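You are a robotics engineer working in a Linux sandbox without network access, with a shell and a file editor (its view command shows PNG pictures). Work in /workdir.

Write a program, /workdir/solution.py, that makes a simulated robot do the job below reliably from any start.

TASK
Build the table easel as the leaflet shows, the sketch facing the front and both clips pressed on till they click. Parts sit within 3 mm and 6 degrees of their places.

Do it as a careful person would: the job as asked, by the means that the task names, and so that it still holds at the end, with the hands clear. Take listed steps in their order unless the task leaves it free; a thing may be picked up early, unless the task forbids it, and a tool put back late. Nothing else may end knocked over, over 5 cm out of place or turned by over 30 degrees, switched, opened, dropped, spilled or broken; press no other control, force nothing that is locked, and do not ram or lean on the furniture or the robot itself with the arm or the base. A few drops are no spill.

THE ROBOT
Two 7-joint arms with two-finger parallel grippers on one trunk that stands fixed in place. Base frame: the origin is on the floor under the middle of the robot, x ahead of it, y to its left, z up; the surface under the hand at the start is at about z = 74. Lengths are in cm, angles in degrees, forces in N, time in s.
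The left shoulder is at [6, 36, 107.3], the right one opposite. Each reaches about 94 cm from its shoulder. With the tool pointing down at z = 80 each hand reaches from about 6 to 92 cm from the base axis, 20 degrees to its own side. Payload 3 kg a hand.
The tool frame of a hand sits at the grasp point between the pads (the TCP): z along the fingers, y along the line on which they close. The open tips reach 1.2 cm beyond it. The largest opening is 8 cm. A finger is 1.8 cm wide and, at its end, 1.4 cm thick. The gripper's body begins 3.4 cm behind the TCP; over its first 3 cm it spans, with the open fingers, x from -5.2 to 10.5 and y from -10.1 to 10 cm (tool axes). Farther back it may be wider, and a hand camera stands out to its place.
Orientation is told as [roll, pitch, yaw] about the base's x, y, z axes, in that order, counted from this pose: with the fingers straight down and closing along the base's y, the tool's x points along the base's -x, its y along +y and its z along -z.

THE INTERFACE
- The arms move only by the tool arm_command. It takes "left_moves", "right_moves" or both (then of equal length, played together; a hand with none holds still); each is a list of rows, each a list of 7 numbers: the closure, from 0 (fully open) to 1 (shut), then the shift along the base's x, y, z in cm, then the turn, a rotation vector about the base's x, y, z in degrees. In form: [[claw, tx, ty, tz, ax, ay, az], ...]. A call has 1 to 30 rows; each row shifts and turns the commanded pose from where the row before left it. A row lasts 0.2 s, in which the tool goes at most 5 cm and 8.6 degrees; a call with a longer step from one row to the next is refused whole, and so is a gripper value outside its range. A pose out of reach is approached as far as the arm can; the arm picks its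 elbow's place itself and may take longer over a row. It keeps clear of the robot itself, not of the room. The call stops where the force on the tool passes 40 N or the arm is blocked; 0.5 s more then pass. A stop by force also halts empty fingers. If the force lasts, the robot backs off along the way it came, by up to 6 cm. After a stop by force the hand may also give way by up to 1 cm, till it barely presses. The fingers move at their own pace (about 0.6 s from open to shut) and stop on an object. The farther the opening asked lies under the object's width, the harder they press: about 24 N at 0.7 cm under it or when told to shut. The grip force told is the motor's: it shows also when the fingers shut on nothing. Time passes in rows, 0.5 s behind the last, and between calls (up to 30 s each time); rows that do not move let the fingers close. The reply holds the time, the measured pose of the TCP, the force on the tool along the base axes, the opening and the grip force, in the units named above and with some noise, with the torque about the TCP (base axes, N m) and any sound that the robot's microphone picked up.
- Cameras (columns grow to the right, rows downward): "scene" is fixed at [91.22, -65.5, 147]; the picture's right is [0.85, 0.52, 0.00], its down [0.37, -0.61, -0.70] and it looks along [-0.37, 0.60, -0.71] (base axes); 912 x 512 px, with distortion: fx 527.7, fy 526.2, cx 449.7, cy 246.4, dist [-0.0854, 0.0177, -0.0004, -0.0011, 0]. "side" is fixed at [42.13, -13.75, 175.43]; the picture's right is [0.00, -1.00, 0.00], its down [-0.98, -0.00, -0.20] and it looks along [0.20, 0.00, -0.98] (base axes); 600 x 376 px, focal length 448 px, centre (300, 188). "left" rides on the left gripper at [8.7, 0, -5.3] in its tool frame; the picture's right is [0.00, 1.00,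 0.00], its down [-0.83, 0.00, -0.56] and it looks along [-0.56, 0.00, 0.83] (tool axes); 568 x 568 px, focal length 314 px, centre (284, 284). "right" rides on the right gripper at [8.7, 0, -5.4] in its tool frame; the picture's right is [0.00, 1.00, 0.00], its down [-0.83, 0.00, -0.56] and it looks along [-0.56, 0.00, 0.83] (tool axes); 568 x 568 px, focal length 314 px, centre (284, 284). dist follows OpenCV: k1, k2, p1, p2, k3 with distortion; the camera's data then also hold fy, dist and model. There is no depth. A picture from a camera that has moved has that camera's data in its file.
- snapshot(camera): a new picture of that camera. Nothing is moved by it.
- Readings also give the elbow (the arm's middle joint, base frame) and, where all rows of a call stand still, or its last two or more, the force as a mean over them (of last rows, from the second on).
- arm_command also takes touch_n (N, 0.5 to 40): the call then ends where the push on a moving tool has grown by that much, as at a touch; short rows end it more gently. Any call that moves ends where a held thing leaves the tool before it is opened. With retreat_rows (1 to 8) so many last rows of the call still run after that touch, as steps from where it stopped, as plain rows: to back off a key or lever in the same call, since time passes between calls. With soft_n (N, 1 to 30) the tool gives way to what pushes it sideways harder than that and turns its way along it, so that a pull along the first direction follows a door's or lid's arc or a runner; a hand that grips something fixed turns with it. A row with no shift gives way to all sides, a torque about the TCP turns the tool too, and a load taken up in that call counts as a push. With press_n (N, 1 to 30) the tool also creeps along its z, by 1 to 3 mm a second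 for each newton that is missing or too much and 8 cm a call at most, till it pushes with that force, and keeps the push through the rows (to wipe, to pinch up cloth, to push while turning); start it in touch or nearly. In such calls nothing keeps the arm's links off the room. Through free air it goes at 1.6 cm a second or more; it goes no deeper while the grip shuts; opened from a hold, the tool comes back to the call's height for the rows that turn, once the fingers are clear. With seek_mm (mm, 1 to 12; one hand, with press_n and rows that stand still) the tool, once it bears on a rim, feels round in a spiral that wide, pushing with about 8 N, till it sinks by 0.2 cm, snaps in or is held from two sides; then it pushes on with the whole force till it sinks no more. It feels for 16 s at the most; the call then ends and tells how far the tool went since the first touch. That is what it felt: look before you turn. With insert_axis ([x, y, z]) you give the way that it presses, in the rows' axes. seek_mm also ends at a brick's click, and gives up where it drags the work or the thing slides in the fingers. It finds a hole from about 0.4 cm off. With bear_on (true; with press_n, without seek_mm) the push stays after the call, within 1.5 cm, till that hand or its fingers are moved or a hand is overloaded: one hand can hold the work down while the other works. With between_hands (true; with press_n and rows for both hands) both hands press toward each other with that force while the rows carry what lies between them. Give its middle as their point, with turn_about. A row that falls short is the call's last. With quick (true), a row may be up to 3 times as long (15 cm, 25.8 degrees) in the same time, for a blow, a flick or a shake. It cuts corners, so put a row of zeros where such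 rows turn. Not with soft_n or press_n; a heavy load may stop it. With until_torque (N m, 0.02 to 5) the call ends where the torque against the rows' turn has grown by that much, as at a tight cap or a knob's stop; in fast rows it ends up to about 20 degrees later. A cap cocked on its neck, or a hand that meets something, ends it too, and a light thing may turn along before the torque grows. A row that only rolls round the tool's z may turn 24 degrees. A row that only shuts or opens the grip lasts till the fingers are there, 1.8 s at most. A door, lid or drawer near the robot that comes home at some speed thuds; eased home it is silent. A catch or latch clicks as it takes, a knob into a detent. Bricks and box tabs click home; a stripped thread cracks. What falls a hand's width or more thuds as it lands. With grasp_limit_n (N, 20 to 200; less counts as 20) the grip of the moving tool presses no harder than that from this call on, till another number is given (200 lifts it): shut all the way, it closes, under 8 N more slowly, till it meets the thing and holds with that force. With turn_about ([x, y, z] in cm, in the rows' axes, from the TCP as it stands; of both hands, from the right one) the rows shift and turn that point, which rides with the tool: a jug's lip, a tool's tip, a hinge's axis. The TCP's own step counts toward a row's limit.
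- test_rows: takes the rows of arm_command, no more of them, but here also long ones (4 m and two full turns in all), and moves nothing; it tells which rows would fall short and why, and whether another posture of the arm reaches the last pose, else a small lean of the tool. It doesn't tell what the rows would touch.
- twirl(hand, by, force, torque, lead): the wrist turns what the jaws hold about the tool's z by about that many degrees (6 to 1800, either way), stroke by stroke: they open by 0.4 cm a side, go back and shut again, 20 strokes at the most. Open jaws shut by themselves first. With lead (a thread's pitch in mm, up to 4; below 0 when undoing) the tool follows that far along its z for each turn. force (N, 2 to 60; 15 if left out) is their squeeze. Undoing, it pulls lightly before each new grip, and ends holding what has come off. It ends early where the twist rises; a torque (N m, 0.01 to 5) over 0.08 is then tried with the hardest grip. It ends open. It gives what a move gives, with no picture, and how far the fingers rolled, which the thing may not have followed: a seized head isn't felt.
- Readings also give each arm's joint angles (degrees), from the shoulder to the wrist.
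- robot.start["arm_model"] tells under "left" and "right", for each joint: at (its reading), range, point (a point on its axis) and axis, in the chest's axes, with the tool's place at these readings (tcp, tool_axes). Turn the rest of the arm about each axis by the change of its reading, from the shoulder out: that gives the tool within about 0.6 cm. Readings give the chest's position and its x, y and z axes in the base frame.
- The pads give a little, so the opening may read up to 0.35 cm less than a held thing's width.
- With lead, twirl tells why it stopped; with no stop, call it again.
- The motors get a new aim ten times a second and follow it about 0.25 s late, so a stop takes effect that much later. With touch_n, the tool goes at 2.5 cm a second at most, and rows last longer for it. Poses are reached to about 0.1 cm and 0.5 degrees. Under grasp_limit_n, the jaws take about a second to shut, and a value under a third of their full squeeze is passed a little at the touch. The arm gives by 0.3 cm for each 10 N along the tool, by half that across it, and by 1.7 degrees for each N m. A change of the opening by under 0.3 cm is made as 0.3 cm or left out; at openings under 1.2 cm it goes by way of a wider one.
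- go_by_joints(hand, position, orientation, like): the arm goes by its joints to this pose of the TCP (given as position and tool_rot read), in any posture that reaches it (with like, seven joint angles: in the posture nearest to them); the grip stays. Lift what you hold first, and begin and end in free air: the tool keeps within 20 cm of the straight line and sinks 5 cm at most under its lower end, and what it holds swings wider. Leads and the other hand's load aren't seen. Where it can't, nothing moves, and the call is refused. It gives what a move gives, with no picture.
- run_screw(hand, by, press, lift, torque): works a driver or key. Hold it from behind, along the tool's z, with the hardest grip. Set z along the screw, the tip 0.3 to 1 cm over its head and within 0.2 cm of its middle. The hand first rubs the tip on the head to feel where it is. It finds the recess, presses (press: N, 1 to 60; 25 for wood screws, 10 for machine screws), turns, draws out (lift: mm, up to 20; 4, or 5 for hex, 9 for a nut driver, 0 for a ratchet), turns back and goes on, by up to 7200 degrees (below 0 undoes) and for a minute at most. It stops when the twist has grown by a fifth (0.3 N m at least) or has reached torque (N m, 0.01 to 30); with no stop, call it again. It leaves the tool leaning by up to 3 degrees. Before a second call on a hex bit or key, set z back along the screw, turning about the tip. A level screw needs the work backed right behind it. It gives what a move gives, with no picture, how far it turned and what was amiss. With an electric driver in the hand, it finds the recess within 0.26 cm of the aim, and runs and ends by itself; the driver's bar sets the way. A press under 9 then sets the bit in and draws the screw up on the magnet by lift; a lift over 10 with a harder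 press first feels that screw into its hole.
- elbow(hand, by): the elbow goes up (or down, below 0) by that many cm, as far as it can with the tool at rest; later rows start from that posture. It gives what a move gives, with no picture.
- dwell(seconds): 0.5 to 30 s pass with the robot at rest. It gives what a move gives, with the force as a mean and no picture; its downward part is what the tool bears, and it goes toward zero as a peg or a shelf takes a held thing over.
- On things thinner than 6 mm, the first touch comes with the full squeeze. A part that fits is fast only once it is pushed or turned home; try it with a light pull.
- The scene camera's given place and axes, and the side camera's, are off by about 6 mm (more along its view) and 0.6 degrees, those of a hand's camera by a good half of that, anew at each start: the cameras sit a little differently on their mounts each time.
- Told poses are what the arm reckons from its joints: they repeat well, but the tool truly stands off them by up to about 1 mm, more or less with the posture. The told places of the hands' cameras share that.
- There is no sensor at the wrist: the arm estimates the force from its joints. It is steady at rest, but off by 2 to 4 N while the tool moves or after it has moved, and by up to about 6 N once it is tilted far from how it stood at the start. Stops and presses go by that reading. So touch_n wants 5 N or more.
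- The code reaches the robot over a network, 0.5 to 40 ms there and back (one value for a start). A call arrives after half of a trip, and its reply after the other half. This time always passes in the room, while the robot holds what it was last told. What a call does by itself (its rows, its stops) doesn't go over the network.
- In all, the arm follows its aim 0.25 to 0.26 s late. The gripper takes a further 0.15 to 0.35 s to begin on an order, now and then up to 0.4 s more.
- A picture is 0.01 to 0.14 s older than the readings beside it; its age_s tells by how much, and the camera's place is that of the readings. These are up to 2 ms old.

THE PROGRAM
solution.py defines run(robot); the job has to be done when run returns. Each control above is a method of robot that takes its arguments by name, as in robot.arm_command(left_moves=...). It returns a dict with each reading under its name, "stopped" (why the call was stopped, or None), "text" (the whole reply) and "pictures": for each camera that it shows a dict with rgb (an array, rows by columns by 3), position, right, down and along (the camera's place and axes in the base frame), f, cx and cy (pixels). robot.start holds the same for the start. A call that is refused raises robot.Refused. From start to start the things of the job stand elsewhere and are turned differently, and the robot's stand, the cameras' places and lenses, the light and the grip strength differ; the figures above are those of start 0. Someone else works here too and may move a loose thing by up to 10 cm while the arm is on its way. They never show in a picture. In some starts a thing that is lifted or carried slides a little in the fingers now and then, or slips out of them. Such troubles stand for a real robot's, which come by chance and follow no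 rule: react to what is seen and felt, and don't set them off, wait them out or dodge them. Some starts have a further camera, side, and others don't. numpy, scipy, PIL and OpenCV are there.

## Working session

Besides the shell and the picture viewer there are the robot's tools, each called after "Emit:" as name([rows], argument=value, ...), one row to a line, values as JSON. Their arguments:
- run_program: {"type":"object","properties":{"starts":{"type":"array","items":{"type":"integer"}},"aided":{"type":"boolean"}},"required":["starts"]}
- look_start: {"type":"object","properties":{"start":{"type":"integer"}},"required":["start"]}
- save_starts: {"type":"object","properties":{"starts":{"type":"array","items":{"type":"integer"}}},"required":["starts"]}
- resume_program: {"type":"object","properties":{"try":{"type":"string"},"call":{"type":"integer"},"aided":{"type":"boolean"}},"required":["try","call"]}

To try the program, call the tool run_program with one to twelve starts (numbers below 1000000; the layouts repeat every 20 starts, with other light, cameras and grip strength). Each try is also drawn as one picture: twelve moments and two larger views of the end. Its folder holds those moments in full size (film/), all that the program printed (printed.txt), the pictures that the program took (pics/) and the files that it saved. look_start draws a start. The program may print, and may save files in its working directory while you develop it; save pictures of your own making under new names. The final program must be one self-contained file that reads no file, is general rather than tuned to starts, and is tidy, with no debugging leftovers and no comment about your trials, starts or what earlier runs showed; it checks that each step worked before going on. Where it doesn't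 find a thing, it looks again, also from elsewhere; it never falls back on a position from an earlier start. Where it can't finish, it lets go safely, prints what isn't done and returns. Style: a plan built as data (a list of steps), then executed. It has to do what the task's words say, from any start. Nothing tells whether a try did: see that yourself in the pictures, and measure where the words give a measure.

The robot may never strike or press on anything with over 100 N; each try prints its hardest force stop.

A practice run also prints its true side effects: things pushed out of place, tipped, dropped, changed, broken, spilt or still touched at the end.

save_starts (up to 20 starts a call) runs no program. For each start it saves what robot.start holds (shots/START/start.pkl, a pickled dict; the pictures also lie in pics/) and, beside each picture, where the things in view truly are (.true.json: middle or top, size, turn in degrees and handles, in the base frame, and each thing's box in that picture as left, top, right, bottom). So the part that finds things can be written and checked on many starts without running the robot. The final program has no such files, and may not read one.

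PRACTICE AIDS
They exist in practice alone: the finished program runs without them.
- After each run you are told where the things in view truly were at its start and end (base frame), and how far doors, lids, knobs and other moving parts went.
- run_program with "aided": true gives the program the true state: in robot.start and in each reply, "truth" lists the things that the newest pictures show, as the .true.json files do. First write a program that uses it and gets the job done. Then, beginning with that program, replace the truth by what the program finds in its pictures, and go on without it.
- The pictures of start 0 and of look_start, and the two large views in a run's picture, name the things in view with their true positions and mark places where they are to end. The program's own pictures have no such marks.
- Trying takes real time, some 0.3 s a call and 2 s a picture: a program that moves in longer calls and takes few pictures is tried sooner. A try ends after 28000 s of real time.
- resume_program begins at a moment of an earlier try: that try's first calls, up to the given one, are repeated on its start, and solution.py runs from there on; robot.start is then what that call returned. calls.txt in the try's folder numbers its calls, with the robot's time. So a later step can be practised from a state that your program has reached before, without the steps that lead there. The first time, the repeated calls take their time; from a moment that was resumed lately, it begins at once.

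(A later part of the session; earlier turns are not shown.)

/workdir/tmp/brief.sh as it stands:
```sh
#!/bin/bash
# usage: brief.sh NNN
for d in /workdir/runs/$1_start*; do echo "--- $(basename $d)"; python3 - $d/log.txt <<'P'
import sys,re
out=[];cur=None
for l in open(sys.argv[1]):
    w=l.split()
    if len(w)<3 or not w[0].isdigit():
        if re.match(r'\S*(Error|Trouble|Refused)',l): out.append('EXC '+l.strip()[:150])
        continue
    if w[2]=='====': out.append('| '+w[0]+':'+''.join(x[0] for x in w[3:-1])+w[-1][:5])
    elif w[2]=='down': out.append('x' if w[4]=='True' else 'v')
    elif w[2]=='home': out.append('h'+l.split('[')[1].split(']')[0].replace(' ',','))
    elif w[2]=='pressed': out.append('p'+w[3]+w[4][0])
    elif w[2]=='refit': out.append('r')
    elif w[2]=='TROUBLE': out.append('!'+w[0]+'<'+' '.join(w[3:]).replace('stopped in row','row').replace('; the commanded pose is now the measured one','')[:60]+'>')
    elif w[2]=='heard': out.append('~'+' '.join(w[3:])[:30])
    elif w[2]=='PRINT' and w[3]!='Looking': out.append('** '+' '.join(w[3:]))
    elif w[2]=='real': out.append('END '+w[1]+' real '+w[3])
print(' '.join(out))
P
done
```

Emit:
run_program(starts=[200,201,202,203,204,205,206,207,208,209,210,211], aided=true)

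```text
start 200: the program ran to its end; ended at 770 s after 564 calls; force stops 0; side effects: none; picture: runs/054_start200/film.png
truly, at the start (base frame, cm): easel base middle [58.1, -7.2, 75.0], turned -90.0 degrees; easel side middle [69.9, 24.7, 82.1], turned -85.0 degrees; easel side middle [70.6, 16.7, 82.1], turned -85.0 degrees; cross rail middle [46.0, 14.6, 75.4], turned -108.0 degrees; cross rail middle [65.1, 7.4, 75.4], turned 6.0 degrees; pencil ledge middle [46.8, -13.2, 75.1], turned 94.0 degrees; drawing board middle [72.6, -37.2, 82.2], turned -98.0 degrees; stump cup middle [53.0, -28.1, 77.0], turned 114.0 degrees; board clip middle [66.1, -32.3, 77.9], turned -98.0 degrees; board clip middle [64.9, -40.2, 77.9], turned -98.0 degrees; board holder middle [68.7, -36.7, 76.0], turned -98.0 degrees; brown mailer left inner wall middle [54.6, -56.6, 74.1], turned to 0.0 degrees (shut 90.0, open 0.0); eraser pack middle [72.0, -52.0, 74.9], turned -83.0 degrees; brown mailer left wall top middle [54.6, -59.5, 74.1], turned to 0.0 degrees (shut 90.0, open 0.0); slotted rack middle [65.3, 20.2, 74.9], turned -85.0 degrees; brown mailer left outer wall middle [54.6, -62.5, 74.1], turned to -0.0 degrees (shut 90.0, open 0.0)
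truly, at the end (base frame, cm): easel base middle [58.1, -7.2, 75.0], turned -90.0 degrees; easel side middle [58.1, 1.3, 82.3], turned -90.0 degrees; easel side middle [58.0, -10.7, 82.3], turned -90.0 degrees; cross rail middle [60.3, -4.8, 88.4], turned -90.0 degrees; cross rail middle [62.9, -4.8, 78.0], turned 90.0 degrees; pencil ledge middle [54.0, -4.7, 78.9], turned -90.0 degrees; drawing board middle [57.4, -4.7, 86.8], turned -90.0 degrees; stump cup middle [61.1, -16.5, 77.8], turned 90.0 degrees; board clip middle [59.9, 0.8, 93.5], turned -90.0 degrees; board clip middle [59.8, -10.2, 93.5], turned -91.0 degrees
truly, parts that move: brown mailer left inner wall turns from 90 (shut) to 0 (open) degrees: 0 at the start, 0 to 0 on the way, 0 at the end; brown mailer left wall top turns from 90 (shut) to 0 (open) degrees: 0 at the start, 0 to 0 on the way, 0 at the end; brown mailer left outer wall turns from 90 (shut) to 0 (open) degrees: -0 at the start, -0 to -0 on the way, -0 at the end; brown mailer left back ear turns from 90 (shut) to 0 (open) degrees: 0 at the start, 0 to 0 on the way, 0 at the end; brown mailer left front ear turns from 90 (shut) to 0 (open) degrees: -0 at the start, -0 to -0 on the way, -0 at the end; brown mailer front wall turns from 90 (shut) to 0 (open) degrees: 0 at the start, 0 to 0 on the way, 0 at the end; brown mailer left lid wing turns from 90 (shut) to 0 (open) degrees: 0 at the start, 0 to 0 on the way, 0 at the end
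The easel is built.

start 201: the program ran to its end; ended at 612 s after 499 calls; force stops 0; side effects: none; picture: runs/054_start201/film.png
truly, at the start (base frame, cm): easel base middle [56.3, 0.7, 75.0], turned -90.0 degrees; easel side middle [57.5, 28.5, 82.1], turned -90.0 degrees; easel side middle [57.5, 20.5, 82.1], turned -90.0 degrees; cross rail middle [37.1, 21.6, 75.4], turned 85.0 degrees; cross rail middle [69.5, 25.5, 75.4], turned -86.0 degrees; pencil ledge middle [39.9, -0.1, 75.1], turned 124.0 degrees; drawing board middle [67.6, -26.3, 82.2], turned -83.0 degrees; stump cup middle [48.7, -21.2, 77.0], turned -60.0 degrees; board clip middle [60.0, -23.1, 77.9], turned -83.0 degrees; board clip middle [60.9, -31.1, 77.9], turned -83.0 degrees; board holder middle [63.6, -26.7, 76.0], turned -83.0 degrees; slotted rack middle [52.5, 24.5, 74.9], turned -90.0 degrees; eraser pack middle [62.0, -47.0, 74.9], turned -83.0 degrees; easel leaflet middle [83.1, 1.2, 87.3], turned -93.0 degrees; brown mailer left inner wall middle [44.6, -51.6, 74.1], turned to 0.0 degrees (shut 90.0, open 0.0); brown mailer left wall top middle [44.6, -54.5, 74.1], turned to 0.0 degrees (shut 90.0, open 0.0)
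truly, at the end (base frame, cm): easel base middle [56.3, 0.6, 75.0], turned -90.0 degrees; easel side middle [56.1, 9.2, 82.3], turned -90.0 degrees; easel side middle [56.2, -2.9, 82.3], turned -90.0 degrees; cross rail middle [58.4, 3.2, 88.4], turned 91.0 degrees; cross rail middle [61.0, 3.2, 78.0], turned -90.0 degrees; pencil ledge middle [52.2, 3.2, 78.9], turned -90.0 degrees; drawing board middle [55.6, 3.2, 86.8], turned -90.0 degrees; stump cup middle [59.3, -8.5, 77.8], turned -89.0 degrees; board clip middle [58.0, 8.7, 93.5], turned -90.0 degrees; board clip middle [58.1, -2.3, 93.5], turned -90.0 degrees; slotted rack middle [52.5, 24.5, 74.9], turned -90.0 degrees; board holder middle [63.6, -26.7, 76.0], turned -83.0 degrees
truly, parts that move: brown mailer left inner wall turns from 90 (shut) to 0 (open) degrees: 0 at the start, 0 to 0 on the way, 0 at the end; brown mailer left wall top turns from 90 (shut) to 0 (open) degrees: 0 at the start, 0 to 0 on the way, 0 at the end; brown mailer left front ear turns from 90 (shut) to 0 (open) degrees: -0 at the start, -0 to -0 on the way, -0 at the end; brown mailer left outer wall turns from 90 (shut) to 0 (open) degrees: -0 at the start, -0 to -0 on the way, -0 at the end; brown mailer front wall turns from 90 (shut) to 0 (open) degrees: 0 at the start, 0 to 0 on the way, 0 at the end; brown mailer left lid wing turns from 90 (shut) to 0 (open) degrees: 0 at the start, 0 to 0 on the way, 0 at the end; brown mailer left back ear turns from 90 (shut) to 0 (open) degrees: 0 at the start, 0 to 0 on the way, 0 at the end
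The easel is built.

start 202: the program ran to its end; ended at 623 s after 507 calls; force stops 0; side effects: none; picture: runs/054_start202/film.png
truly, at the start (base frame, cm): easel base middle [67.9, 4.7, 75.0], turned -92.0 degrees; easel side middle [60.1, 34.2, 82.1], turned -94.0 degrees; easel side middle [59.6, 26.2, 82.1], turned -94.0 degrees; cross rail middle [43.4, 9.0, 75.4], turned -47.0 degrees; cross rail middle [54.1, 2.9, 75.4], turned -94.0 degrees; pencil ledge middle [45.7, -24.9, 75.1], turned -33.0 degrees; drawing board middle [67.4, -23.0, 82.2], turned -89.0 degrees; stump cup middle [86.6, -20.9, 77.0], turned -7.0 degrees; board clip middle [60.2, -19.1, 77.9], turned -89.0 degrees; board clip middle [60.3, -27.1, 77.9], turned -89.0 degrees; board holder middle [63.4, -23.0, 76.0], turned -89.0 degrees; slotted rack middle [54.9, 30.5, 74.9], turned -94.0 degrees; eraser pack middle [67.0, -42.0, 74.9], turned -83.0 degrees; brown mailer left inner wall middle [49.6, -46.6, 74.1], turned to 0.0 degrees (shut 90.0, open 0.0); brown mailer left wall top middle [49.6, -49.5, 74.1], turned to 0.0 degrees (shut 90.0, open 0.0); easel leaflet middle [90.6, 13.5, 87.3], turned -94.0 degrees
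truly, at the end (base frame, cm): easel base middle [67.9, 4.7, 75.0], turned -92.0 degrees; easel side middle [68.1, 13.2, 82.3], turned -92.0 degrees; easel side middle [67.7, 1.2, 82.3], turned -92.0 degrees; cross rail middle [70.2, 7.2, 88.4], turned -92.0 degrees; cross rail middle [72.7, 7.1, 78.0], turned -92.0 degrees; pencil ledge middle [63.9, 7.4, 78.9], turned -92.0 degrees; drawing board middle [67.3, 7.3, 86.8], turned -92.0 degrees; stump cup middle [70.6, -4.5, 77.8], turned 87.0 degrees; board clip middle [69.9, 12.7, 93.5], turned -91.0 degrees; board clip middle [69.6, 1.7, 93.5], turned -91.0 degrees; slotted rack middle [54.9, 30.5, 74.9], turned -94.0 degrees; board holder middle [63.4, -23.0, 76.0], turned -90.0 degrees; brown mailer left inner wall middle [49.6, -46.6, 74.1], turned to 0.0 degrees (shut 90.0, open 0.0)
truly, parts that move: brown mailer left inner wall turns from 90 (shut) to 0 (open) degrees: 0 at the start, 0 to 0 on the way, 0 at the end; brown mailer left wall top turns from 90 (shut) to 0 (open) degrees: 0 at the start, 0 to 0 on the way, 0 at the end; brown mailer left outer wall turns from 90 (shut) to 0 (open) degrees: -0 at the start, -0 to -0 on the way, -0 at the end; brown mailer left front ear turns from 90 (shut) to 0 (open) degrees: -0 at the start, -0 to -0 on the way, -0 at the end; brown mailer front wall turns from 90 (shut) to 0 (open) degrees: 0 at the start, 0 to 0 on the way, 0 at the end; brown mailer left lid wing turns from 90 (shut) to 0 (open) degrees: 0 at the start, 0 to 0 on the way, 0 at the end; brown mailer left back ear turns from 90 (shut) to 0 (open) degrees: 0 at the start, 0 to 0 on the way, 0 at the end
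The easel is built.

start 203: the program ran to its end; ended at 811 s after 640 calls; force stops 0; side effects: none; picture: runs/054_start203/film.png
truly, at the start (base frame, cm): easel base middle [65.5, 0.0, 75.0], turned -90.0 degrees; easel side middle [74.5, 26.9, 82.1], turned -98.0 degrees; easel side middle [73.4, 19.0, 82.1], turned -98.0 degrees; cross rail middle [50.6, 16.2, 74.4], turned -91.0 degrees; cross rail middle [54.3, 20.9, 74.4], turned 87.0 degrees; pencil ledge middle [61.3, -27.6, 75.1], turned 91.0 degrees; drawing board middle [81.4, -29.4, 82.2], turned -93.0 degrees; stump cup middle [85.9, 1.8, 77.0], turned 13.0 degrees; board clip middle [74.4, -25.1, 77.9], turned -93.0 degrees; board clip middle [74.0, -33.1, 77.9], turned -93.0 degrees; slotted rack middle [69.0, 23.6, 74.9], turned -98.0 degrees; board holder middle [77.4, -29.2, 76.0], turned -93.0 degrees; brown mailer left inner wall middle [59.6, -51.6, 74.1], turned to 0.0 degrees (shut 90.0, open 0.0); eraser pack middle [77.0, -47.0, 74.9], turned -83.0 degrees; brown mailer left wall top middle [59.6, -54.5, 74.1], turned to 0.0 degrees (shut 90.0, open 0.0)
truly, at the end (base frame, cm): easel base middle [65.5, 0.0, 75.0], turned -90.0 degrees; easel side middle [65.4, 8.5, 82.3], turned -90.0 degrees; easel side middle [65.4, -3.5, 82.3], turned -90.0 degrees; cross rail middle [70.3, 2.5, 78.0], turned 90.0 degrees; cross rail middle [67.6, 2.5, 88.4], turned -90.0 degrees; pencil ledge middle [61.5, 2.5, 78.9], turned -90.0 degrees; drawing board middle [64.8, 2.6, 86.8], turned -90.0 degrees; stump cup middle [68.6, -9.1, 77.8], turned 90.0 degrees; board clip middle [67.2, 8.1, 93.5], turned -90.0 degrees; board clip middle [67.2, -2.9, 93.5],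 turned -90.0 degrees
truly, parts that move: brown mailer left inner wall turns from 90 (shut) to 0 (open) degrees: 0 at the start, 0 to 0 on the way, 0 at the end; brown mailer left wall top turns from 90 (shut) to 0 (open) degrees: 0 at the start, 0 to 0 on the way, 0 at the end; brown mailer left outer wall turns from 90 (shut) to 0 (open) degrees: -0 at the start, -0 to -0 on the way, -0 at the end; brown mailer left back ear turns from 90 (shut) to 0 (open) degrees: 0 at the start, 0 to 0 on the way, 0 at the end; brown mailer left front ear turns from 90 (shut) to 0 (open) degrees: -0 at the start, -0 to -0 on the way, -0 at the end; brown mailer front wall turns from 90 (shut) to 0 (open) degrees: 0 at the start, 0 to 0 on the way, 0 at the end; brown mailer left lid wing turns from 90 (shut) to 0 (open) degrees: 0 at the start, 0 to 0 on the way, 0 at the end
The easel is built.

start 204: the program ran to its end; ended at 586 s after 458 calls; force stops 0; side effects: none; picture: runs/054_start204/film.png
truly, at the start (base frame, cm): easel base middle [52.0, 10.3, 75.0], turned 1.0 degrees; easel side middle [60.3, 36.0, 82.1], turned -83.0 degrees; easel side middle [61.3, 28.0, 82.1], turned -83.0 degrees; cross rail middle [39.4, 27.7, 75.4], turned 84.0 degrees; cross rail middle [45.9, 30.1, 76.2], turned -83.0 degrees; pencil ledge middle [43.0, -3.6, 75.1], turned 9.0 degrees; drawing board middle [61.2, -21.7, 82.2], turned -98.0 degrees; stump cup middle [69.2, 7.4, 77.0], turned -131.0 degrees; board clip middle [54.6, -16.8, 77.9], turned -98.0 degrees; board clip middle [53.5, -24.7, 77.9], turned -98.0 degrees; slotted rack middle [55.8, 31.4, 74.9], turned -83.0 degrees; board holder middle [57.2, -21.2, 76.0], turned -98.0 degrees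; eraser pack middle [62.0, -37.0, 74.9], turned -83.0 degrees; easel leaflet middle [86.0, 21.0, 87.3], turned -95.0 degrees; brown mailer left inner wall middle [44.6, -41.6, 74.1], turned to 0.0 degrees (shut 90.0, open 0.0); brown mailer left lid wing middle [61.6, -49.4, 74.1], turned to 0.0 degrees (shut 90.0, open 0.0)
truly, at the end (base frame, cm): easel base middle [52.0, 10.3, 75.0], turned 2.0 degrees; easel side middle [55.5, 10.4, 82.3], turned 2.0 degrees; easel side middle [43.5, 10.0, 82.3], turned 2.0 degrees; cross rail middle [49.5, 12.4, 88.4], turned 1.0 degrees; cross rail middle [49.4, 15.0, 78.0], turned -179.0 degrees; pencil ledge middle [49.6, 6.2, 78.9], turned 1.0 degrees; drawing board middle [49.6, 9.6, 86.8], turned 1.0 degrees; stump cup middle [61.1, 13.5, 77.8], turned -178.0 degrees; board clip middle [44.0, 11.9, 93.5], turned 2.0 degrees; board clip middle [55.0, 12.1, 93.5], turned -179.0 degrees; slotted rack middle [55.8, 31.4, 74.9], turned -83.0 degrees; board holder middle [57.2, -21.2, 76.0], turned -98.0 degrees; brown mailer left inner wall middle [44.6, -41.6, 74.1], turned to 0.0 degrees (shut 90.0, open 0.0); brown mailer left wall top middle [44.6, -44.5, 74.1], turned to 0.0 degrees (shut 90.0, open 0.0); eraser pack middle [62.0, -37.0, 74.9], turned -83.0 degrees; brown mailer left outer wall middle [44.6, -47.5, 74.1], turned to -0.0 degrees (shut 90.0, open 0.0)
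truly, parts that move: brown mailer left inner wall turns from 90 (shut) to 0 (open) degrees: 0 at the start, 0 to 0 on the way, 0 at the end; brown mailer left lid wing turns from 90 (shut) to 0 (open) degrees: 0 at the start, 0 to 0 on the way, 0 at the end; brown mailer left back ear turns from 90 (shut) to 0 (open) degrees: 0 at the start, 0 to 0 on the way, 0 at the end; brown mailer left wall top turns from 90 (shut) to 0 (open) degrees: 0 at the start, 0 to 0 on the way, 0 at the end; brown mailer left outer wall turns from 90 (shut) to 0 (open) degrees: -0 at the start, -0 to -0 on the way, -0 at the end; brown mailer front wall turns from 90 (shut) to 0 (open) degrees: 0 at the start, 0 to 0 on the way, 0 at the end; brown mailer left front ear turns from 90 (shut) to 0 (open) degrees: -0 at the start, -0 to -0 on the way, -0 at the end
The easel is built.

start 205: the program ran to its end; ended at 620 s after 464 calls; force stops 0; side effects: none; picture: runs/054_start205/film.png
truly, at the start (base frame, cm): easel base middle [43.6, 7.3, 75.0], turned -90.0 degrees; easel side middle [52.5, 33.5, 82.1], turned -90.0 degrees; easel side middle [52.5, 25.5, 82.1], turned -90.0 degrees; cross rail middle [61.1, 12.1, 75.4], turned -118.0 degrees; cross rail middle [28.6, 28.9, 75.4], turned 82.0 degrees; pencil ledge middle [31.5, 8.0, 75.1], turned -90.0 degrees; drawing board middle [50.1, -22.1, 82.2], turned -115.0 degrees; stump cup middle [30.8, -14.5, 77.0], turned -38.0 degrees; board clip middle [45.3, -15.4, 77.9], turned -115.0 degrees; board clip middle [41.9, -22.7, 77.9], turned -115.0 degrees; board holder middle [46.5, -20.4, 76.0], turned -115.0 degrees; slotted rack middle [47.5, 29.5, 74.9], turned -90.0 degrees; easel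 leaflet middle [76.9, 7.9, 87.3], turned -90.0 degrees; eraser pack middle [57.0, -42.0, 74.9], turned -83.0 degrees; brown mailer left inner wall middle [39.6, -46.6, 74.1], turned to 0.0 degrees (shut 90.0, open 0.0); brown mailer left wall top middle [39.6, -49.5, 74.1], turned to 0.0 degrees (shut 90.0, open 0.0)
truly, at the end (base frame, cm): easel base middle [43.5, 7.3, 75.0], turned -90.0 degrees; easel side middle [43.5, 15.8, 82.3], turned -90.0 degrees; easel side middle [43.5, 3.7, 82.3], turned -90.0 degrees; cross rail middle [48.3, 9.8, 78.0], turned 90.0 degrees; cross rail middle [45.7, 9.8, 88.4], turned 90.0 degrees; pencil ledge middle [39.5, 9.7, 78.9], turned -90.0 degrees; drawing board middle [42.9, 9.7, 86.8], turned -90.0 degrees; stump cup middle [46.6, -1.9, 77.8], turned -180.0 degrees; board clip middle [45.3, 15.2, 93.5], turned -90.0 degrees; board clip middle [45.3, 4.2, 93.5], turned -90.0 degrees; slotted rack middle [47.5, 29.5, 74.9], turned -90.0 degrees; board holder middle [46.5, -20.4, 76.0], turned -115.0 degrees; eraser pack middle [57.0, -42.0, 74.9], turned -83.0 degrees; brown mailer left inner wall middle [39.6, -46.6, 74.1], turned to 0.0 degrees (shut 90.0, open 0.0)
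truly, parts that move: brown mailer left inner wall turns from 90 (shut) to 0 (open) degrees: 0 at the start, 0 to 0 on the way, 0 at the end; brown mailer left wall top turns from 90 (shut) to 0 (open) degrees: 0 at the start, 0 to 0 on the way, 0 at the end; brown mailer left back ear turns from 90 (shut) to 0 (open) degrees: 0 at the start, 0 to 0 on the way, 0 at the end; brown mailer left outer wall turns from 90 (shut) to 0 (open) degrees: -0 at the start, -0 to -0 on the way, -0 at the end; brown mailer left front ear turns from 90 (shut) to 0 (open) degrees: -0 at the start, -0 to -0 on the way, -0 at the end; brown mailer front wall turns from 90 (shut) to 0 (open) degrees: 0 at the start, 0 to 0 on the way, 0 at the end; brown mailer left lid wing turns from 90 (shut) to 0 (open) degrees: 0 at the start, 0 to 0 on the way, 0 at the end
The easel is built.

start 206: the program ran to its end; ended at 680 s after 544 calls; force stops 0; side effects: none; picture: runs/054_start206/film.png
truly, at the start (base frame, cm): easel base middle [54.5, 10.6, 75.0], turned -83.0 degrees; easel side middle [59.1, 37.6, 82.1], turned -90.0 degrees; easel side middle [59.1, 29.6, 82.1], turned -90.0 degrees; cross rail middle [49.1, 33.7, 76.2], turned -90.0 degrees; cross rail middle [37.1, 32.5, 75.4], turned -87.0 degrees; pencil ledge middle [40.2, 1.3, 75.1], turned -100.0 degrees; drawing board middle [71.3, -15.9, 82.2], turned -102.0 degrees; stump cup middle [67.7, 15.0, 77.0], turned 48.0 degrees; board clip middle [65.0, -10.6, 77.9], turned -102.0 degrees; board clip middle [63.4, -18.4, 77.9], turned -102.0 degrees; board holder middle [67.4, -15.1, 76.0], turned -102.0 degrees; slotted rack middle [54.1, 33.6, 74.9], turned -90.0 degrees; eraser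 pack middle [67.0, -37.0, 74.9], turned -83.0 degrees; brown mailer left inner wall middle [49.6, -41.6, 74.1], turned to 0.0 degrees (shut 90.0, open 0.0); brown mailer left wall top middle [49.6, -44.5, 74.1], turned to 0.0 degrees (shut 90.0, open 0.0); brown mailer left back ear middle [58.0, -47.9, 74.1], turned to 0.0 degrees (shut 90.0, open 0.0)
truly, at the end (base frame, cm): easel base middle [54.5, 10.6, 75.0], turned -83.0 degrees; easel side middle [53.4, 19.0, 82.3], turned -83.0 degrees; easel side middle [54.8, 7.1, 82.3], turned -83.0 degrees; cross rail middle [58.9, 13.6, 78.0], turned -83.0 degrees; cross rail middle [56.3, 13.3, 88.4], turned -83.0 degrees; pencil ledge middle [50.2, 12.5, 78.9], turned -83.0 degrees; drawing board middle [53.5, 12.9, 86.8], turned -83.0 degrees; stump cup middle [58.5, 1.8, 77.8], turned 6.0 degrees; board clip middle [55.3, 18.7, 93.5], turned -83.0 degrees; board clip middle [56.6, 7.8, 93.5], turned -83.0 degrees; slotted rack middle [54.1, 33.6, 74.9], turned -90.0 degrees; brown mailer left inner wall middle [49.6, -41.6, 74.1], turned to 0.0 degrees (shut 90.0, open 0.0); brown mailer left wall top middle [49.6, -44.5, 74.1], turned to 0.0 degrees (shut 90.0, open 0.0)
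truly, parts that move: brown mailer left inner wall turns from 90 (shut) to 0 (open) degrees: 0 at the start, 0 to 0 on the way, 0 at the end; brown mailer left wall top turns from 90 (shut) to 0 (open) degrees: 0 at the start, 0 to 0 on the way, 0 at the end; brown mailer left back ear turns from 90 (shut) to 0 (open) degrees: 0 at the start, 0 to 0 on the way, 0 at the end; brown mailer left outer wall turns from 90 (shut) to 0 (open) degrees: -0 at the start, -0 to -0 on the way, -0 at the end; brown mailer left front ear turns from 90 (shut) to 0 (open) degrees: -0 at the start, -0 to -0 on the way, -0 at the end; brown mailer front wall turns from 90 (shut) to 0 (open) degrees: 0 at the start, 0 to 0 on the way, 0 at the end; brown mailer right front ear turns from 90 (shut) to 0 (open) degrees: -0 at the start, -0 to -0 on the way, -0 at the end; brown mailer left lid wing turns from 90 (shut) to 0 (open) degrees: 0 at the start, 0 to 0 on the way, 0 at the end
The easel is built.

start 207: the program ran to its end; ended at 605 s after 467 calls; force stops 0; side effects: none; picture: runs/054_start207/film.png
truly, at the start (base frame, cm): easel base middle [49.0, 7.0, 75.0], turned -15.0 degrees; easel side middle [49.7, 34.5, 82.1], turned -91.0 degrees; easel side middle [49.5, 26.5, 82.1], turned -91.0 degrees; cross rail middle [39.6, 30.8, 76.2], turned -91.0 degrees; cross rail middle [27.6, 25.1, 75.4], turned -86.0 degrees; pencil ledge middle [29.3, 5.0, 75.1], turned -91.0 degrees; drawing board middle [57.4, -15.2, 82.2], turned -62.0 degrees; stump cup middle [29.2, -12.8, 77.0], turned 65.0 degrees; board clip middle [49.2, -15.1, 77.9], turned -62.0 degrees; board clip middle [53.0, -22.2, 77.9], turned -62.0 degrees; board holder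 middle [53.9, -17.1, 76.0], turned -62.0 degrees; slotted rack middle [44.6, 30.7, 74.9], turned -91.0 degrees; easel leaflet middle [76.7, 3.6, 87.3], turned -87.0 degrees; eraser pack middle [57.0, -42.0, 74.9], turned -83.0 degrees; brown mailer left inner wall middle [39.6, -46.6, 74.1], turned to 0.0 degrees (shut 90.0, open 0.0); brown mailer left wall top middle [39.6, -49.5, 74.1], turned to 0.0 degrees (shut 90.0, open 0.0)
truly, at the end (base frame, cm): easel base middle [49.0, 6.9, 75.0], turned -15.0 degrees; easel side middle [40.8, 9.1, 82.3], turned -15.0 degrees; easel side middle [52.4, 6.0, 82.3], turned -15.0 degrees; cross rail middle [47.2, 9.7, 88.4], turned 165.0 degrees; cross rail middle [47.8, 12.2, 78.0], turned -15.0 degrees; pencil ledge middle [45.6, 3.7, 78.9], turned -15.0 degrees; drawing board middle [46.5, 7.0, 86.8], turned -15.0 degrees; stump cup middle [58.7, 7.4, 77.8], turned 165.0 degrees; board clip middle [41.8, 10.7, 93.5], turned -15.0 degrees; board clip middle [52.4, 7.9, 93.5], turned -15.0 degrees; slotted rack middle [44.6, 30.7, 74.9], turned -91.0 degrees; board holder middle [53.9, -17.2, 76.0], turned -62.0 degrees; eraser pack middle [57.0, -42.0, 74.9], turned -83.0 degrees; brown mailer left inner wall middle [39.6, -46.6, 74.1], turned to 0.0 degrees (shut 90.0, open 0.0)
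truly, parts that move: brown mailer left inner wall turns from 90 (shut) to 0 (open) degrees: 0 at the start, 0 to 0 on the way, 0 at the end; brown mailer left wall top turns from 90 (shut) to 0 (open) degrees: 0 at the start, 0 to 0 on the way, 0 at the end; brown mailer left back ear turns from 90 (shut) to 0 (open) degrees: 0 at the start, 0 to 0 on the way, 0 at the end; brown mailer left outer wall turns from 90 (shut) to 0 (open) degrees: -0 at the start, -0 to -0 on the way, -0 at the end; brown mailer left front ear turns from 90 (shut) to 0 (open) degrees: -0 at the start, -0 to -0 on the way, -0 at the end; brown mailer front wall turns from 90 (shut) to 0 (open) degrees: 0 at the start, 0 to 0 on the way, 0 at the end; brown mailer left lid wing turns from 90 (shut) to 0 (open) degrees: 0 at the start, 0 to 0 on the way, 0 at the end
The easel is built.

start 208: the program ran to its end; ended at 766 s after 556 calls; force stops 0; side effects: none; picture: runs/054_start208/film.png
truly, at the start (base frame, cm): easel base middle [65.8, 4.4, 75.0], turned 45.0 degrees; easel side middle [76.4, 34.7, 82.1], turned -90.0 degrees; easel side middle [76.4, 26.7, 82.1], turned -90.0 degrees; cross rail middle [53.7, 33.1, 75.4], turned -66.0 degrees; cross rail middle [61.4, 30.6, 76.2], turned -90.0 degrees; pencil ledge middle [47.5, -9.4, 75.1], turned -87.0 degrees; drawing board middle [81.4, -21.1, 82.2], turned -80.0 degrees; stump cup middle [63.3, -33.1, 77.0], turned 39.0 degrees; board clip middle [73.6, -18.4, 77.9], turned -80.0 degrees; board clip middle [75.0, -26.2, 77.9], turned -80.0 degrees; slotted rack middle [71.4, 30.7, 74.9], turned -90.0 degrees; board holder middle [77.5, -21.8, 76.0], turned -80.0 degrees; brown mailer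 left inner wall middle [59.6, -46.6, 74.1], turned to 0.0 degrees (shut 90.0, open 0.0); eraser pack middle [77.0, -42.0, 74.9], turned -83.0 degrees; brown mailer left wall top middle [59.6, -49.5, 74.1], turned to 0.0 degrees (shut 90.0, open 0.0); brown mailer left outer wall middle [59.6, -52.5, 74.1], turned to -0.0 degrees (shut 90.0, open 0.0)
truly, at the end (base frame, cm): easel base middle [65.8, 4.4, 75.0], turned 45.0 degrees; easel side middle [68.3, 6.8, 82.3], turned 45.0 degrees; easel side middle [59.9, -1.7, 82.3], turned 45.0 degrees; cross rail middle [60.7, 5.9, 78.0], turned 45.0 degrees; cross rail middle [62.6, 4.1, 88.4], turned 45.0 degrees; pencil ledge middle [66.9, -0.3, 78.9], turned 45.0 degrees; drawing board middle [64.5, 2.1, 86.8], turned 45.0 degrees; stump cup middle [70.2, 13.0, 77.8], turned -135.0 degrees; board clip middle [66.7, 7.7, 93.5], turned 46.0 degrees; board clip middle [58.9, -0.1, 93.5], turned 45.0 degrees
truly, parts that move: brown mailer left inner wall turns from 90 (shut) to 0 (open) degrees: 0 at the start, 0 to 0 on the way, 0 at the end; brown mailer left wall top turns from 90 (shut) to 0 (open) degrees: 0 at the start, 0 to 0 on the way, 0 at the end; brown mailer left outer wall turns from 90 (shut) to 0 (open) degrees: -0 at the start, -0 to -0 on the way, -0 at the end; brown mailer left front ear turns from 90 (shut) to 0 (open) degrees: -0 at the start, -0 to -0 on the way, -0 at the end; brown mailer front wall turns from 90 (shut) to 0 (open) degrees: 0 at the start, 0 to 0 on the way, 0 at the end; brown mailer left back ear turns from 90 (shut) to 0 (open) degrees: 0 at the start, 0 to 0 on the way, 0 at the end; brown mailer left lid wing turns from 90 (shut) to 0 (open) degrees: 0 at the start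, 0 to 0 on the way, 0 at the end
The easel is built.

start 209: the program ran to its end; ended at 627 s after 457 calls; force stops 0; side effects: none; picture: runs/054_start209/film.png
truly, at the start (base frame, cm): easel base middle [53.2, -5.1, 75.0], turned -39.0 degrees; easel side middle [58.1, 22.9, 82.1], turned -93.0 degrees; easel side middle [57.7, 15.0, 82.1], turned -93.0 degrees; cross rail middle [71.5, 10.4, 75.4], turned -105.0 degrees; cross rail middle [42.9, 19.6, 76.2], turned -93.0 degrees; pencil ledge middle [34.1, 3.0, 75.1], turned -79.0 degrees; drawing board middle [63.6, -35.1, 82.2], turned -124.0 degrees; stump cup middle [34.4, -11.6, 77.0], turned -107.0 degrees; board clip middle [59.8, -27.8, 77.9], turned -124.0 degrees; board clip middle [55.4, -34.4, 77.9], turned -124.0 degrees; board holder middle [60.2, -32.9, 76.0], turned -124.0 degrees; slotted rack middle [52.9, 19.2, 74.9], turned -93.0 degrees; easel leaflet middle [86.5, 2.0, 87.3], turned -93.0 degrees; eraser pack middle [62.0, -52.0, 74.9], turned -83.0 degrees
truly, at the end (base frame, cm): easel base middle [53.2, -5.1, 75.0], turned -39.0 degrees; easel side middle [46.6, 0.3, 82.3], turned -39.0 degrees; easel side middle [55.9, -7.3, 82.3], turned -39.0 degrees; cross rail middle [52.6, -1.8, 88.4], turned 141.0 degrees; cross rail middle [54.4, 0.2, 78.0], turned -39.0 degrees; pencil ledge middle [48.7, -6.6, 78.9], turned -39.0 degrees; drawing board middle [51.0, -4.0, 86.8], turned -39.0 degrees; stump cup middle [62.3, -8.6, 77.8], turned -129.0 degrees; board clip middle [48.3, 1.3, 93.5], turned -39.0 degrees; board clip middle [56.7, -5.7, 93.5], turned -39.0 degrees; slotted rack middle [52.9, 19.2, 74.9], turned -93.0 degrees; board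 holder middle [60.3, -32.9, 76.0], turned -124.0 degrees
truly, parts that move: brown mailer left front ear turns from 90 (shut) to 0 (open) degrees: -0 at the start, -0 to -0 on the way, -0 at the end; brown mailer left inner wall turns from 90 (shut) to 0 (open) degrees: 0 at the start, 0 to 0 on the way, 0 at the end; brown mailer left wall top turns from 90 (shut) to 0 (open) degrees: 0 at the start, 0 to 0 on the way, 0 at the end; brown mailer left outer wall turns from 90 (shut) to 0 (open) degrees: -0 at the start, -0 to -0 on the way, -0 at the end; brown mailer left back ear turns from 90 (shut) to 0 (open) degrees: 0 at the start, 0 to 0 on the way, 0 at the end; brown mailer front wall turns from 90 (shut) to 0 (open) degrees: 0 at the start, 0 to 0 on the way, 0 at the end
The easel is built.

start 210: the program ran to its end; ended at 875 s after 361 calls; force stops 0; side effects: ez side0 on the floor; picture: runs/054_start210/film.png
truly, at the start (base frame, cm): easel base middle [49.1, 9.9, 75.0], turned 114.0 degrees; easel side middle [54.3, 38.6, 82.1], turned -90.0 degrees; easel side middle [54.3, 30.6, 82.1], turned -90.0 degrees; cross rail middle [29.2, 22.0, 75.4], turned 71.0 degrees; cross rail middle [39.3, 34.5, 76.2], turned -90.0 degrees; pencil ledge middle [32.5, 2.5, 75.1], turned -92.0 degrees; drawing board middle [47.7, -19.5, 82.2], turned -91.0 degrees; stump cup middle [33.4, -11.1, 77.0], turned 67.0 degrees; board clip middle [40.6, -15.3, 77.9], turned -91.0 degrees; board clip middle [40.3, -23.3, 77.9], turned -91.0 degrees; slotted rack middle [49.3, 34.6, 74.9], turned -90.0 degrees; easel leaflet middle [75.4, -2.0, 87.3], turned -83.0 degrees; board holder middle [43.6, -19.4, 76.0], turned -91.0 degrees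; eraser pack middle [57.0, -37.0, 74.9], turned -83.0 degrees
truly, at the end (base frame, cm): easel base middle [49.1, 9.9, 75.0], turned 114.0 degrees; easel side middle [3.2, 72.5, 0.4], turned 160.0 degrees; easel side middle [52.5, 2.1, 82.3], turned 114.0 degrees; cross rail middle [29.2, 22.0, 75.4], turned 71.0 degrees; cross rail middle [39.3, 34.5, 76.2], turned -90.0 degrees; pencil ledge middle [32.5, 2.5, 75.1], turned -92.0 degrees; drawing board middle [47.7, -19.5, 82.2], turned -91.0 degrees; stump cup middle [33.4, -11.1, 77.0], turned 67.0 degrees; board clip middle [40.6, -15.3, 77.9], turned -91.0 degrees; board clip middle [40.3, -23.3, 77.9], turned -91.0 degrees; slotted rack middle [49.3, 34.6, 74.9], turned -90.0 degrees; board holder middle [43.6, -19.4, 76.0], turned -91.0 degrees; eraser pack middle [57.0, -37.0, 74.9], turned -83.0 degrees; brown mailer left inner wall middle [39.6, -41.6, 74.1], turned to 0.0 degrees (shut 90.0, open 0.0); brown mailer left wall top middle [39.6, -44.5, 74.1], turned to 0.0 degrees (shut 90.0, open 0.0); brown mailer left outer wall middle [39.6, -47.5, 74.1], turned to -0.0 degrees (shut 90.0, open 0.0)
truly, parts that move: brown mailer left lid wing turns from 90 (shut) to 0 (open) degrees: 0 at the start, 0 to 0 on the way, 0 at the end; brown mailer left inner wall turns from 90 (shut) to 0 (open) degrees: 0 at the start, 0 to 0 on the way, 0 at the end; brown mailer left wall top turns from 90 (shut) to 0 (open) degrees: 0 at the start, 0 to 0 on the way, 0 at the end; brown mailer left back ear turns from 90 (shut) to 0 (open) degrees: 0 at the start, 0 to 0 on the way, 0 at the end; brown mailer front wall turns from 90 (shut) to 0 (open) degrees: 0 at the start, 0 to 0 on the way, 0 at the end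; brown mailer left outer wall turns from 90 (shut) to 0 (open) degrees: -0 at the start, -0 to -0 on the way, -0 at the end; brown mailer left front ear turns from 90 (shut) to 0 (open) degrees: -0 at the start, -0 to -0 on the way, -0 at the end; brown mailer back wall turns from 90 (shut) to 0 (open) degrees: -0 at the start, -0 to -0 on the way, -0 at the end
Not done: right side, low rail, top rail, ledge, board, left clip, right clip, cup.

start 211: the program ran to its end; ended at 610 s after 467 calls; force stops 0; side effects: none; picture: runs/054_start211/film.png
truly, at the start (base frame, cm): easel base middle [55.3, -4.0, 75.0], turned -99.0 degrees; easel side middle [72.5, 33.5, 82.1], turned -90.0 degrees; easel side middle [72.5, 25.5, 82.1], turned -90.0 degrees; cross rail middle [49.8, 22.1, 75.4], turned 94.0 degrees; cross rail middle [57.5, 29.5, 76.2], turned -90.0 degrees; pencil ledge middle [81.2, 7.0, 75.1], turned -53.0 degrees; drawing board middle [78.5, -13.7, 82.2], turned -78.0 degrees; stump cup middle [56.5, -27.8, 77.0], turned -168.0 degrees; board clip middle [70.6, -11.3, 77.9], turned -78.0 degrees; board clip middle [72.3, -19.2, 77.9], turned -78.0 degrees; board holder middle [74.6, -14.6, 76.0], turned -78.0 degrees; slotted rack middle [67.5, 29.5, 74.9], turned -90.0 degrees; eraser pack middle [77.0, -42.0, 74.9], turned -83.0 degrees; brown mailer left inner wall middle [59.6, -46.6, 74.1], turned to 0.0 degrees (shut 90.0, open 0.0); brown mailer left wall top middle [59.6, -49.5, 74.1], turned to 0.0 degrees (shut 90.0, open 0.0); brown mailer left back ear middle [68.0, -52.9, 74.1], turned to 0.0 degrees (shut 90.0, open 0.0)
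truly, at the end (base frame, cm): easel base middle [55.3, -4.0, 75.0], turned -99.0 degrees; easel side middle [56.6, 4.5, 82.3], turned -99.0 degrees; easel side middle [54.7, -7.4, 82.3], turned -99.0 degrees; cross rail middle [60.4, -2.3, 78.0], turned 81.0 degrees; cross rail middle [57.8, -1.9, 88.4], turned -99.0 degrees; pencil ledge middle [51.7, -0.8, 78.9], turned -99.0 degrees; drawing board middle [55.1, -1.4, 86.8], turned -99.0 degrees; stump cup middle [56.8, -13.6, 77.8], turned 81.0 degrees; board clip middle [58.3, 3.7, 93.5], turned 81.0 degrees; board clip middle [56.5, -7.2, 93.5], turned -99.0 degrees
truly, parts that move: brown mailer left inner wall turns from 90 (shut) to 0 (open) degrees: 0 at the start, 0 to 0 on the way, 0 at the end; brown mailer left wall top turns from 90 (shut) to 0 (open) degrees: 0 at the start, 0 to 0 on the way, 0 at the end; brown mailer left back ear turns from 90 (shut) to 0 (open) degrees: 0 at the start, 0 to 0 on the way, 0 at the end; brown mailer left outer wall turns from 90 (shut) to 0 (open) degrees: -0 at the start, -0 to -0 on the way, -0 at the end; brown mailer left front ear turns from 90 (shut) to 0 (open) degrees: -0 at the start, -0 to -0 on the way, -0 at the end; brown mailer front wall turns from 90 (shut) to 0 (open) degrees: 0 at the start, 0 to 0 on the way, 0 at the end; brown mailer left lid wing turns from 90 (shut) to 0 (open) degrees: 0 at the start, 0 to 0 on the way, 0 at the end
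The easel is built.
```

```bash
cd /workdir; tmp/brief.sh 054 | sed 's/ h[-0-9.,]* / /g; s/~snap //g' | cut -c1-600; grep -v "^ *[0-9.]* *\(measure\|at \|seeking\)" runs/054_start210/log.txt | cut -c1-200 | head -90
```

```text
--- 054_start200
| 24:rside v | 63:lside v | 101:lrail !115<row 4 (left hand): the held thing left the tool> | 152:lrail v v x v v | 214:trail r | 242:trail v v v x v | 291:ledge | 312:ledge r v v | 354:board v | 392:lclip r v v v p18T | 445:rclip v v p18T | 496:cup v r ** The easel is built. END 770s real 1299.45
--- 054_start201
| 24:rside v | 63:lside v | 101:lrail v v v x x x v h0.02,0.12 | 182:trail v v v v | 235:ledge v x v | 287:board v r | 326:lclip v v p18T | 371:rclip v x v p18T r | 433:cup r v ** The easel is built. END 612s real 1139.32
--- 054_start202
| 24:rside v | 63:lside r v | 101:lrail v v v v v r | 162:trail v v v v v | 223:ledge r r v x x v v v | 295:board r v | 333:lclip r v r v r v p18T | 395:rclip v v p18T | 441:cup v ** The easel is built. END 623s real 1185.29
--- 054_start203
| 24:rside | 47:rside v | 85:lside v | 123:lrail | 151:lrail v v v v | 192:trail | 222:trail r v v v v v v v v x v v v v r v v | 348:ledge v v | 392:board v | 431:lclip !436<the part is not where it was> | 469:lclip v r v p18T r | 523:rclip r v v p18T | 574:cup v ** The easel is built. END 811s real 1480.64
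--- 054_start204
| 24:lside v | 64:rside r r v | 103:lrail r v v v v | 156:trail v v v v | 209:ledge r v v | 252:board v r | 291:lclip v v p18T | 342:rclip v v p18T | 390:cup v ** The easel is built. END 586s real 1084.67
--- 054_start205
| 24:rside v | 63:lside r r v | 101:lrail v v v v | 155:trail v v v v | 208:ledge v v | 252:board v | 284:lclip v v p18T | 330:rclip v r x v p18T | 395:cup v ** The easel is built. END 620s real 1163.53
--- 054_start206
| 24:rside v | 63:lside v | 101:lrail v v v v v | 159:trail v v v v | 212:ledge v x v | 263:board v | 302:lclip v v p18T | 353:rclip r v x x x v r x x v x x r v r v p18T | 478:cup v ** The easel is built. END 680s real 1312.75
--- 054_start207
| 24:rside v | 63:lside r v | 102:lrail v v v v | 155:trail v v v v | 209:ledge v v v | 261:board r v | 300:lclip r v v v p18T | 353:rclip r v v p18T | 401:cup v ** The easel is built. END 605s real 1179.26
--- 054_start208
| 24:lside v | 63:rside v | 101:lrail v v v v v | 165:trail v v v v v | 226:ledge v v | 269:board v | 308:rclip v v v p18T | 370:lclip v v p18T r r | 422:cup !427<the part is not where it was> | 466:cup | 488:cup v ** The easel is built. END 766s real 1327.68
--- 054_start209
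| 24:rside v | 63:lside v | 101:lrail v v v x v | 162:trail v v v v | 215:ledge v v | 259:board v | 298:lclip v v p18T | 345:rclip r v v p18F p30T | 391:cup v ** The easel is built. END 627s real 1153.31
--- 054_start210
| 39:lside v | 76:rside !91<row 4 (left hand): the held thing left the tool> | 128:rside !140<there is no clear way for the left hand> | 148:rside !151<there is no clear way for the left hand> | 174:rside !176<there is no clear way for the left hand> | 184:rside !187<there is no clear way for the left hand> | 208:rside !210<there is no clear way for the left hand> | 218:rside !221<there is no clear way for the left hand> | 242:rside !244<there is no clear way for the left hand> | 252:rside !255<there is no clear way for the left hand> | 276:rside !278<there is no clear way for the left hand> |
--- 054_start211
| 24:rside v | 63:lside v | 101:lrail r v v v v v | 159:trail r v v v v v | 217:ledge v v | 262:board v | 300:lclip v r v p18T | 345:rclip v v p18T r | 399:cup r v ** The easel is built. END 610s real 1095.38
24 25s seeking base 0 False 0
24 25s seeking base 8 False 0.9
24 25s found base 0.9 [49.1 9.92 74.99] [0 0 1]
24 25s seeking rack 0 False 0
24 25s seeking rack 8 False 0.62
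24 25s found rack 0.62 [49.22 34.63 74.93] [0 0 1]
24 25s seeking holder 0 False 0
24 25s seeking holder 8 False 0.76
24 25s found holder 0.76 [43.7 -19.47 76.03] [0 0 1]
24 25s seeking side 6 False 0.89
24 25s found side 0.89 [54.17 38.65 82.16] [0 0 1]
24 25s seeking side 4 False 0.88
24 25s found side 0.88 [54.26 30.64 82.17] [0 0 1]
24 25s seeking board 3 False 0.87
24 25s found board 0.87 [47.71 -19.59 82.31] [0 0 1]
24 25s seeking clip 4 False 0.84
24 25s found clip 0.84 [40.61 -15.4 77.94] [0 0.01 1]
24 25s seeking clip 3 False 0.83
24 25s found clip 0.83 [40.42 -23.4 77.94] [0 0.01 1]
24 25s seeking ledge 1 False 0.14
24 25s seeking ledge 14 False 0.59
24 25s seeking ledge 1 True 0.59
24 25s seeking ledge 0 True 0.59
24 25s seeking ledge 8 True 0.59
24 25s seeking rail 4 False 0.88
24 25s found rail 0.88 [39.22 34.52 76.27] [0 0.01 1]
24 25s seeking rail 3 False 0.01
24 25s seeking rail 14 False 0.86
24 25s found rail 0.86 [29.13 21.95 75.49] [0 0.01 1]
24 25s seeking cup 1 False 0
24 25s seeking cup 14 False 0.66
24 25s found cup 0.66 [33.4 -11.21 77.05] [0 0 1]
24 25s seeking ledge 1 False 0.15
24 25s seeking ledge 14 False 0.61
24 25s seeking ledge 1 True 0.61
24 25s seeking ledge 0 True 0.61
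24 25s seeking ledge 8 True 0.61
39 76s seeking ledge 1 False 0.12
39 76s seeking ledge 14 False 0.71
39 76s found ledge 0.71 [32.54 2.5 75.26] [0 0 1]
39 76s ==== left side
39 76s way left side put in left [0 0.7 12.3] 0.9 0.02 [52.54 2.19 74.84] None
42 94s relocate side 0.99 0.99 140 [-0.01 0.01 0] [0.03 -0.05 -0.06]
45 98s relocate side 0.98 0.95 230 [-0.01 -0.04 0.01] [0.01 -0.02 0.13]
47 100s gripped 0.87 21.5 [0.8 0.7 2.3]
53 109s measure ba 0.86/438.0
53 109s measure ba 0.86/438.0 si 0.94/234.0
53 109s at [6.54] [[-0.09 -0.14]] 0
56 116s watcher [-30.8 -2.54 17.34] 27.32
58 116s measure ba 0.80/623.0 [0.04 0.02 0]
58 116s measure ba 0.78/629.0 si 0.96/367.5 [-0.06 0.07 0.07]
58 116s at [6.5] [[-0.11 -0.1]] 0
62 119s measure ba 0.75/571.5 [0.01 0.03 0]
62 119s measure ba 0.75/570.5 si 0.92/354.5 [-0.05 0.01 0.03]
62 119s at [2.18] [[0.06 -0.02]] 0
62 119s rim 1.2 0 [0 0]
65 123s down -0.35 False [0.82] [[-0.02 0.03]] [0.6 1.3 0]
67 123s measure ba 0.73/524.0 [0.02 0.02 0]
67 123s measure ba 0.71/518.0 si 0.91/322.0 [-0.05 0.02 0.01]
67 123s at [0.79] [[0 0.03]] 0
69 127s home 0 [-0.05] [[-0.03 0.03]] [-0.5 1.3 4.1] 0
71 127s measure ba 0.72/519.0 [0.02 0.01 -0.01]
71 127s measure ba 0.70/506.5 si 0.93/312.5 [-0.05 0.03 -0.01]
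71 127s at [-0.01] [[-0.01 0.04]] 0
76 131s measure ba 0.80/583.0 [0.01 0.02 0]
76 131s released 0.92 [-0.03 0.02 -0.01 0.03 0.1 -0.18]
76 131s ==== right side
76 131s way right side put in left [0 0.7 12.3] 0.9 0.1 [47.68 13.2 74.89] None
82 144s relocate side 0.99 0.99 137 [0.01 -0.01 0.02] [0.05 -0.08 0.11]
85 147s relocate side 0.99 0.97 230 [-0.03 0 0.02] [0.02 -0.02 -0.12]
87 149s gripped 0.87 21.8 [1.7 0 1.8]
91 152s PRINT Looking again, because stopped in row 4 (left hand): the held thing left the tool; the commanded pose is now the measured one.
91 152s TROUBLE stopped in row 4 (left hand): the held thing left the tool; the commanded pose is now the measured one
128 200s seeking side 5 False 0.08
128 200s seeking side 14 False 0.2
128 200s seeking side 5 True 0.24
128 200s seeking side 16 True 0.96
128 200s found side 0.96 [52.5 26.34 76.34] [-1 0 0]
128 200s measure si 0.82/875.0 ba 0.89/2980.0 [0.03 0 0]
128 200s   seated left side [-0.02 -0.01 -0.01 -0.06 -0.05 0.09]
128 200s ==== right side
128 200s way right side hand over left [-1.06 -3.92 1.8] 3.6 35.57 [54 5.23 89.39] [0 0.7 12.3]
133 236s relocate side 1 1 280 [-0.01 0.08 -0.04] [-0.09 -0.08 -0.04]
136 239s relocate side 0.98 0.98 266 [0.02 -0.02 0.03] [0.03 0 -0.06]
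138 242s gripped 3.54 21.9 [-1.5 1.9 1.4]
140 244s PRINT Looking again, because there is no clear way for the left hand.
140 244s TROUBLE there is no clear way for the left hand
146 268s watcher [-9.18 1.59 31.4] 27.32
148 268s ==== right side
148 268s way right side hand over left [-1.01 -3.93 1.79] 3.6 35.58 [54 5.25 89.43] [0 0.7 12.3]
```

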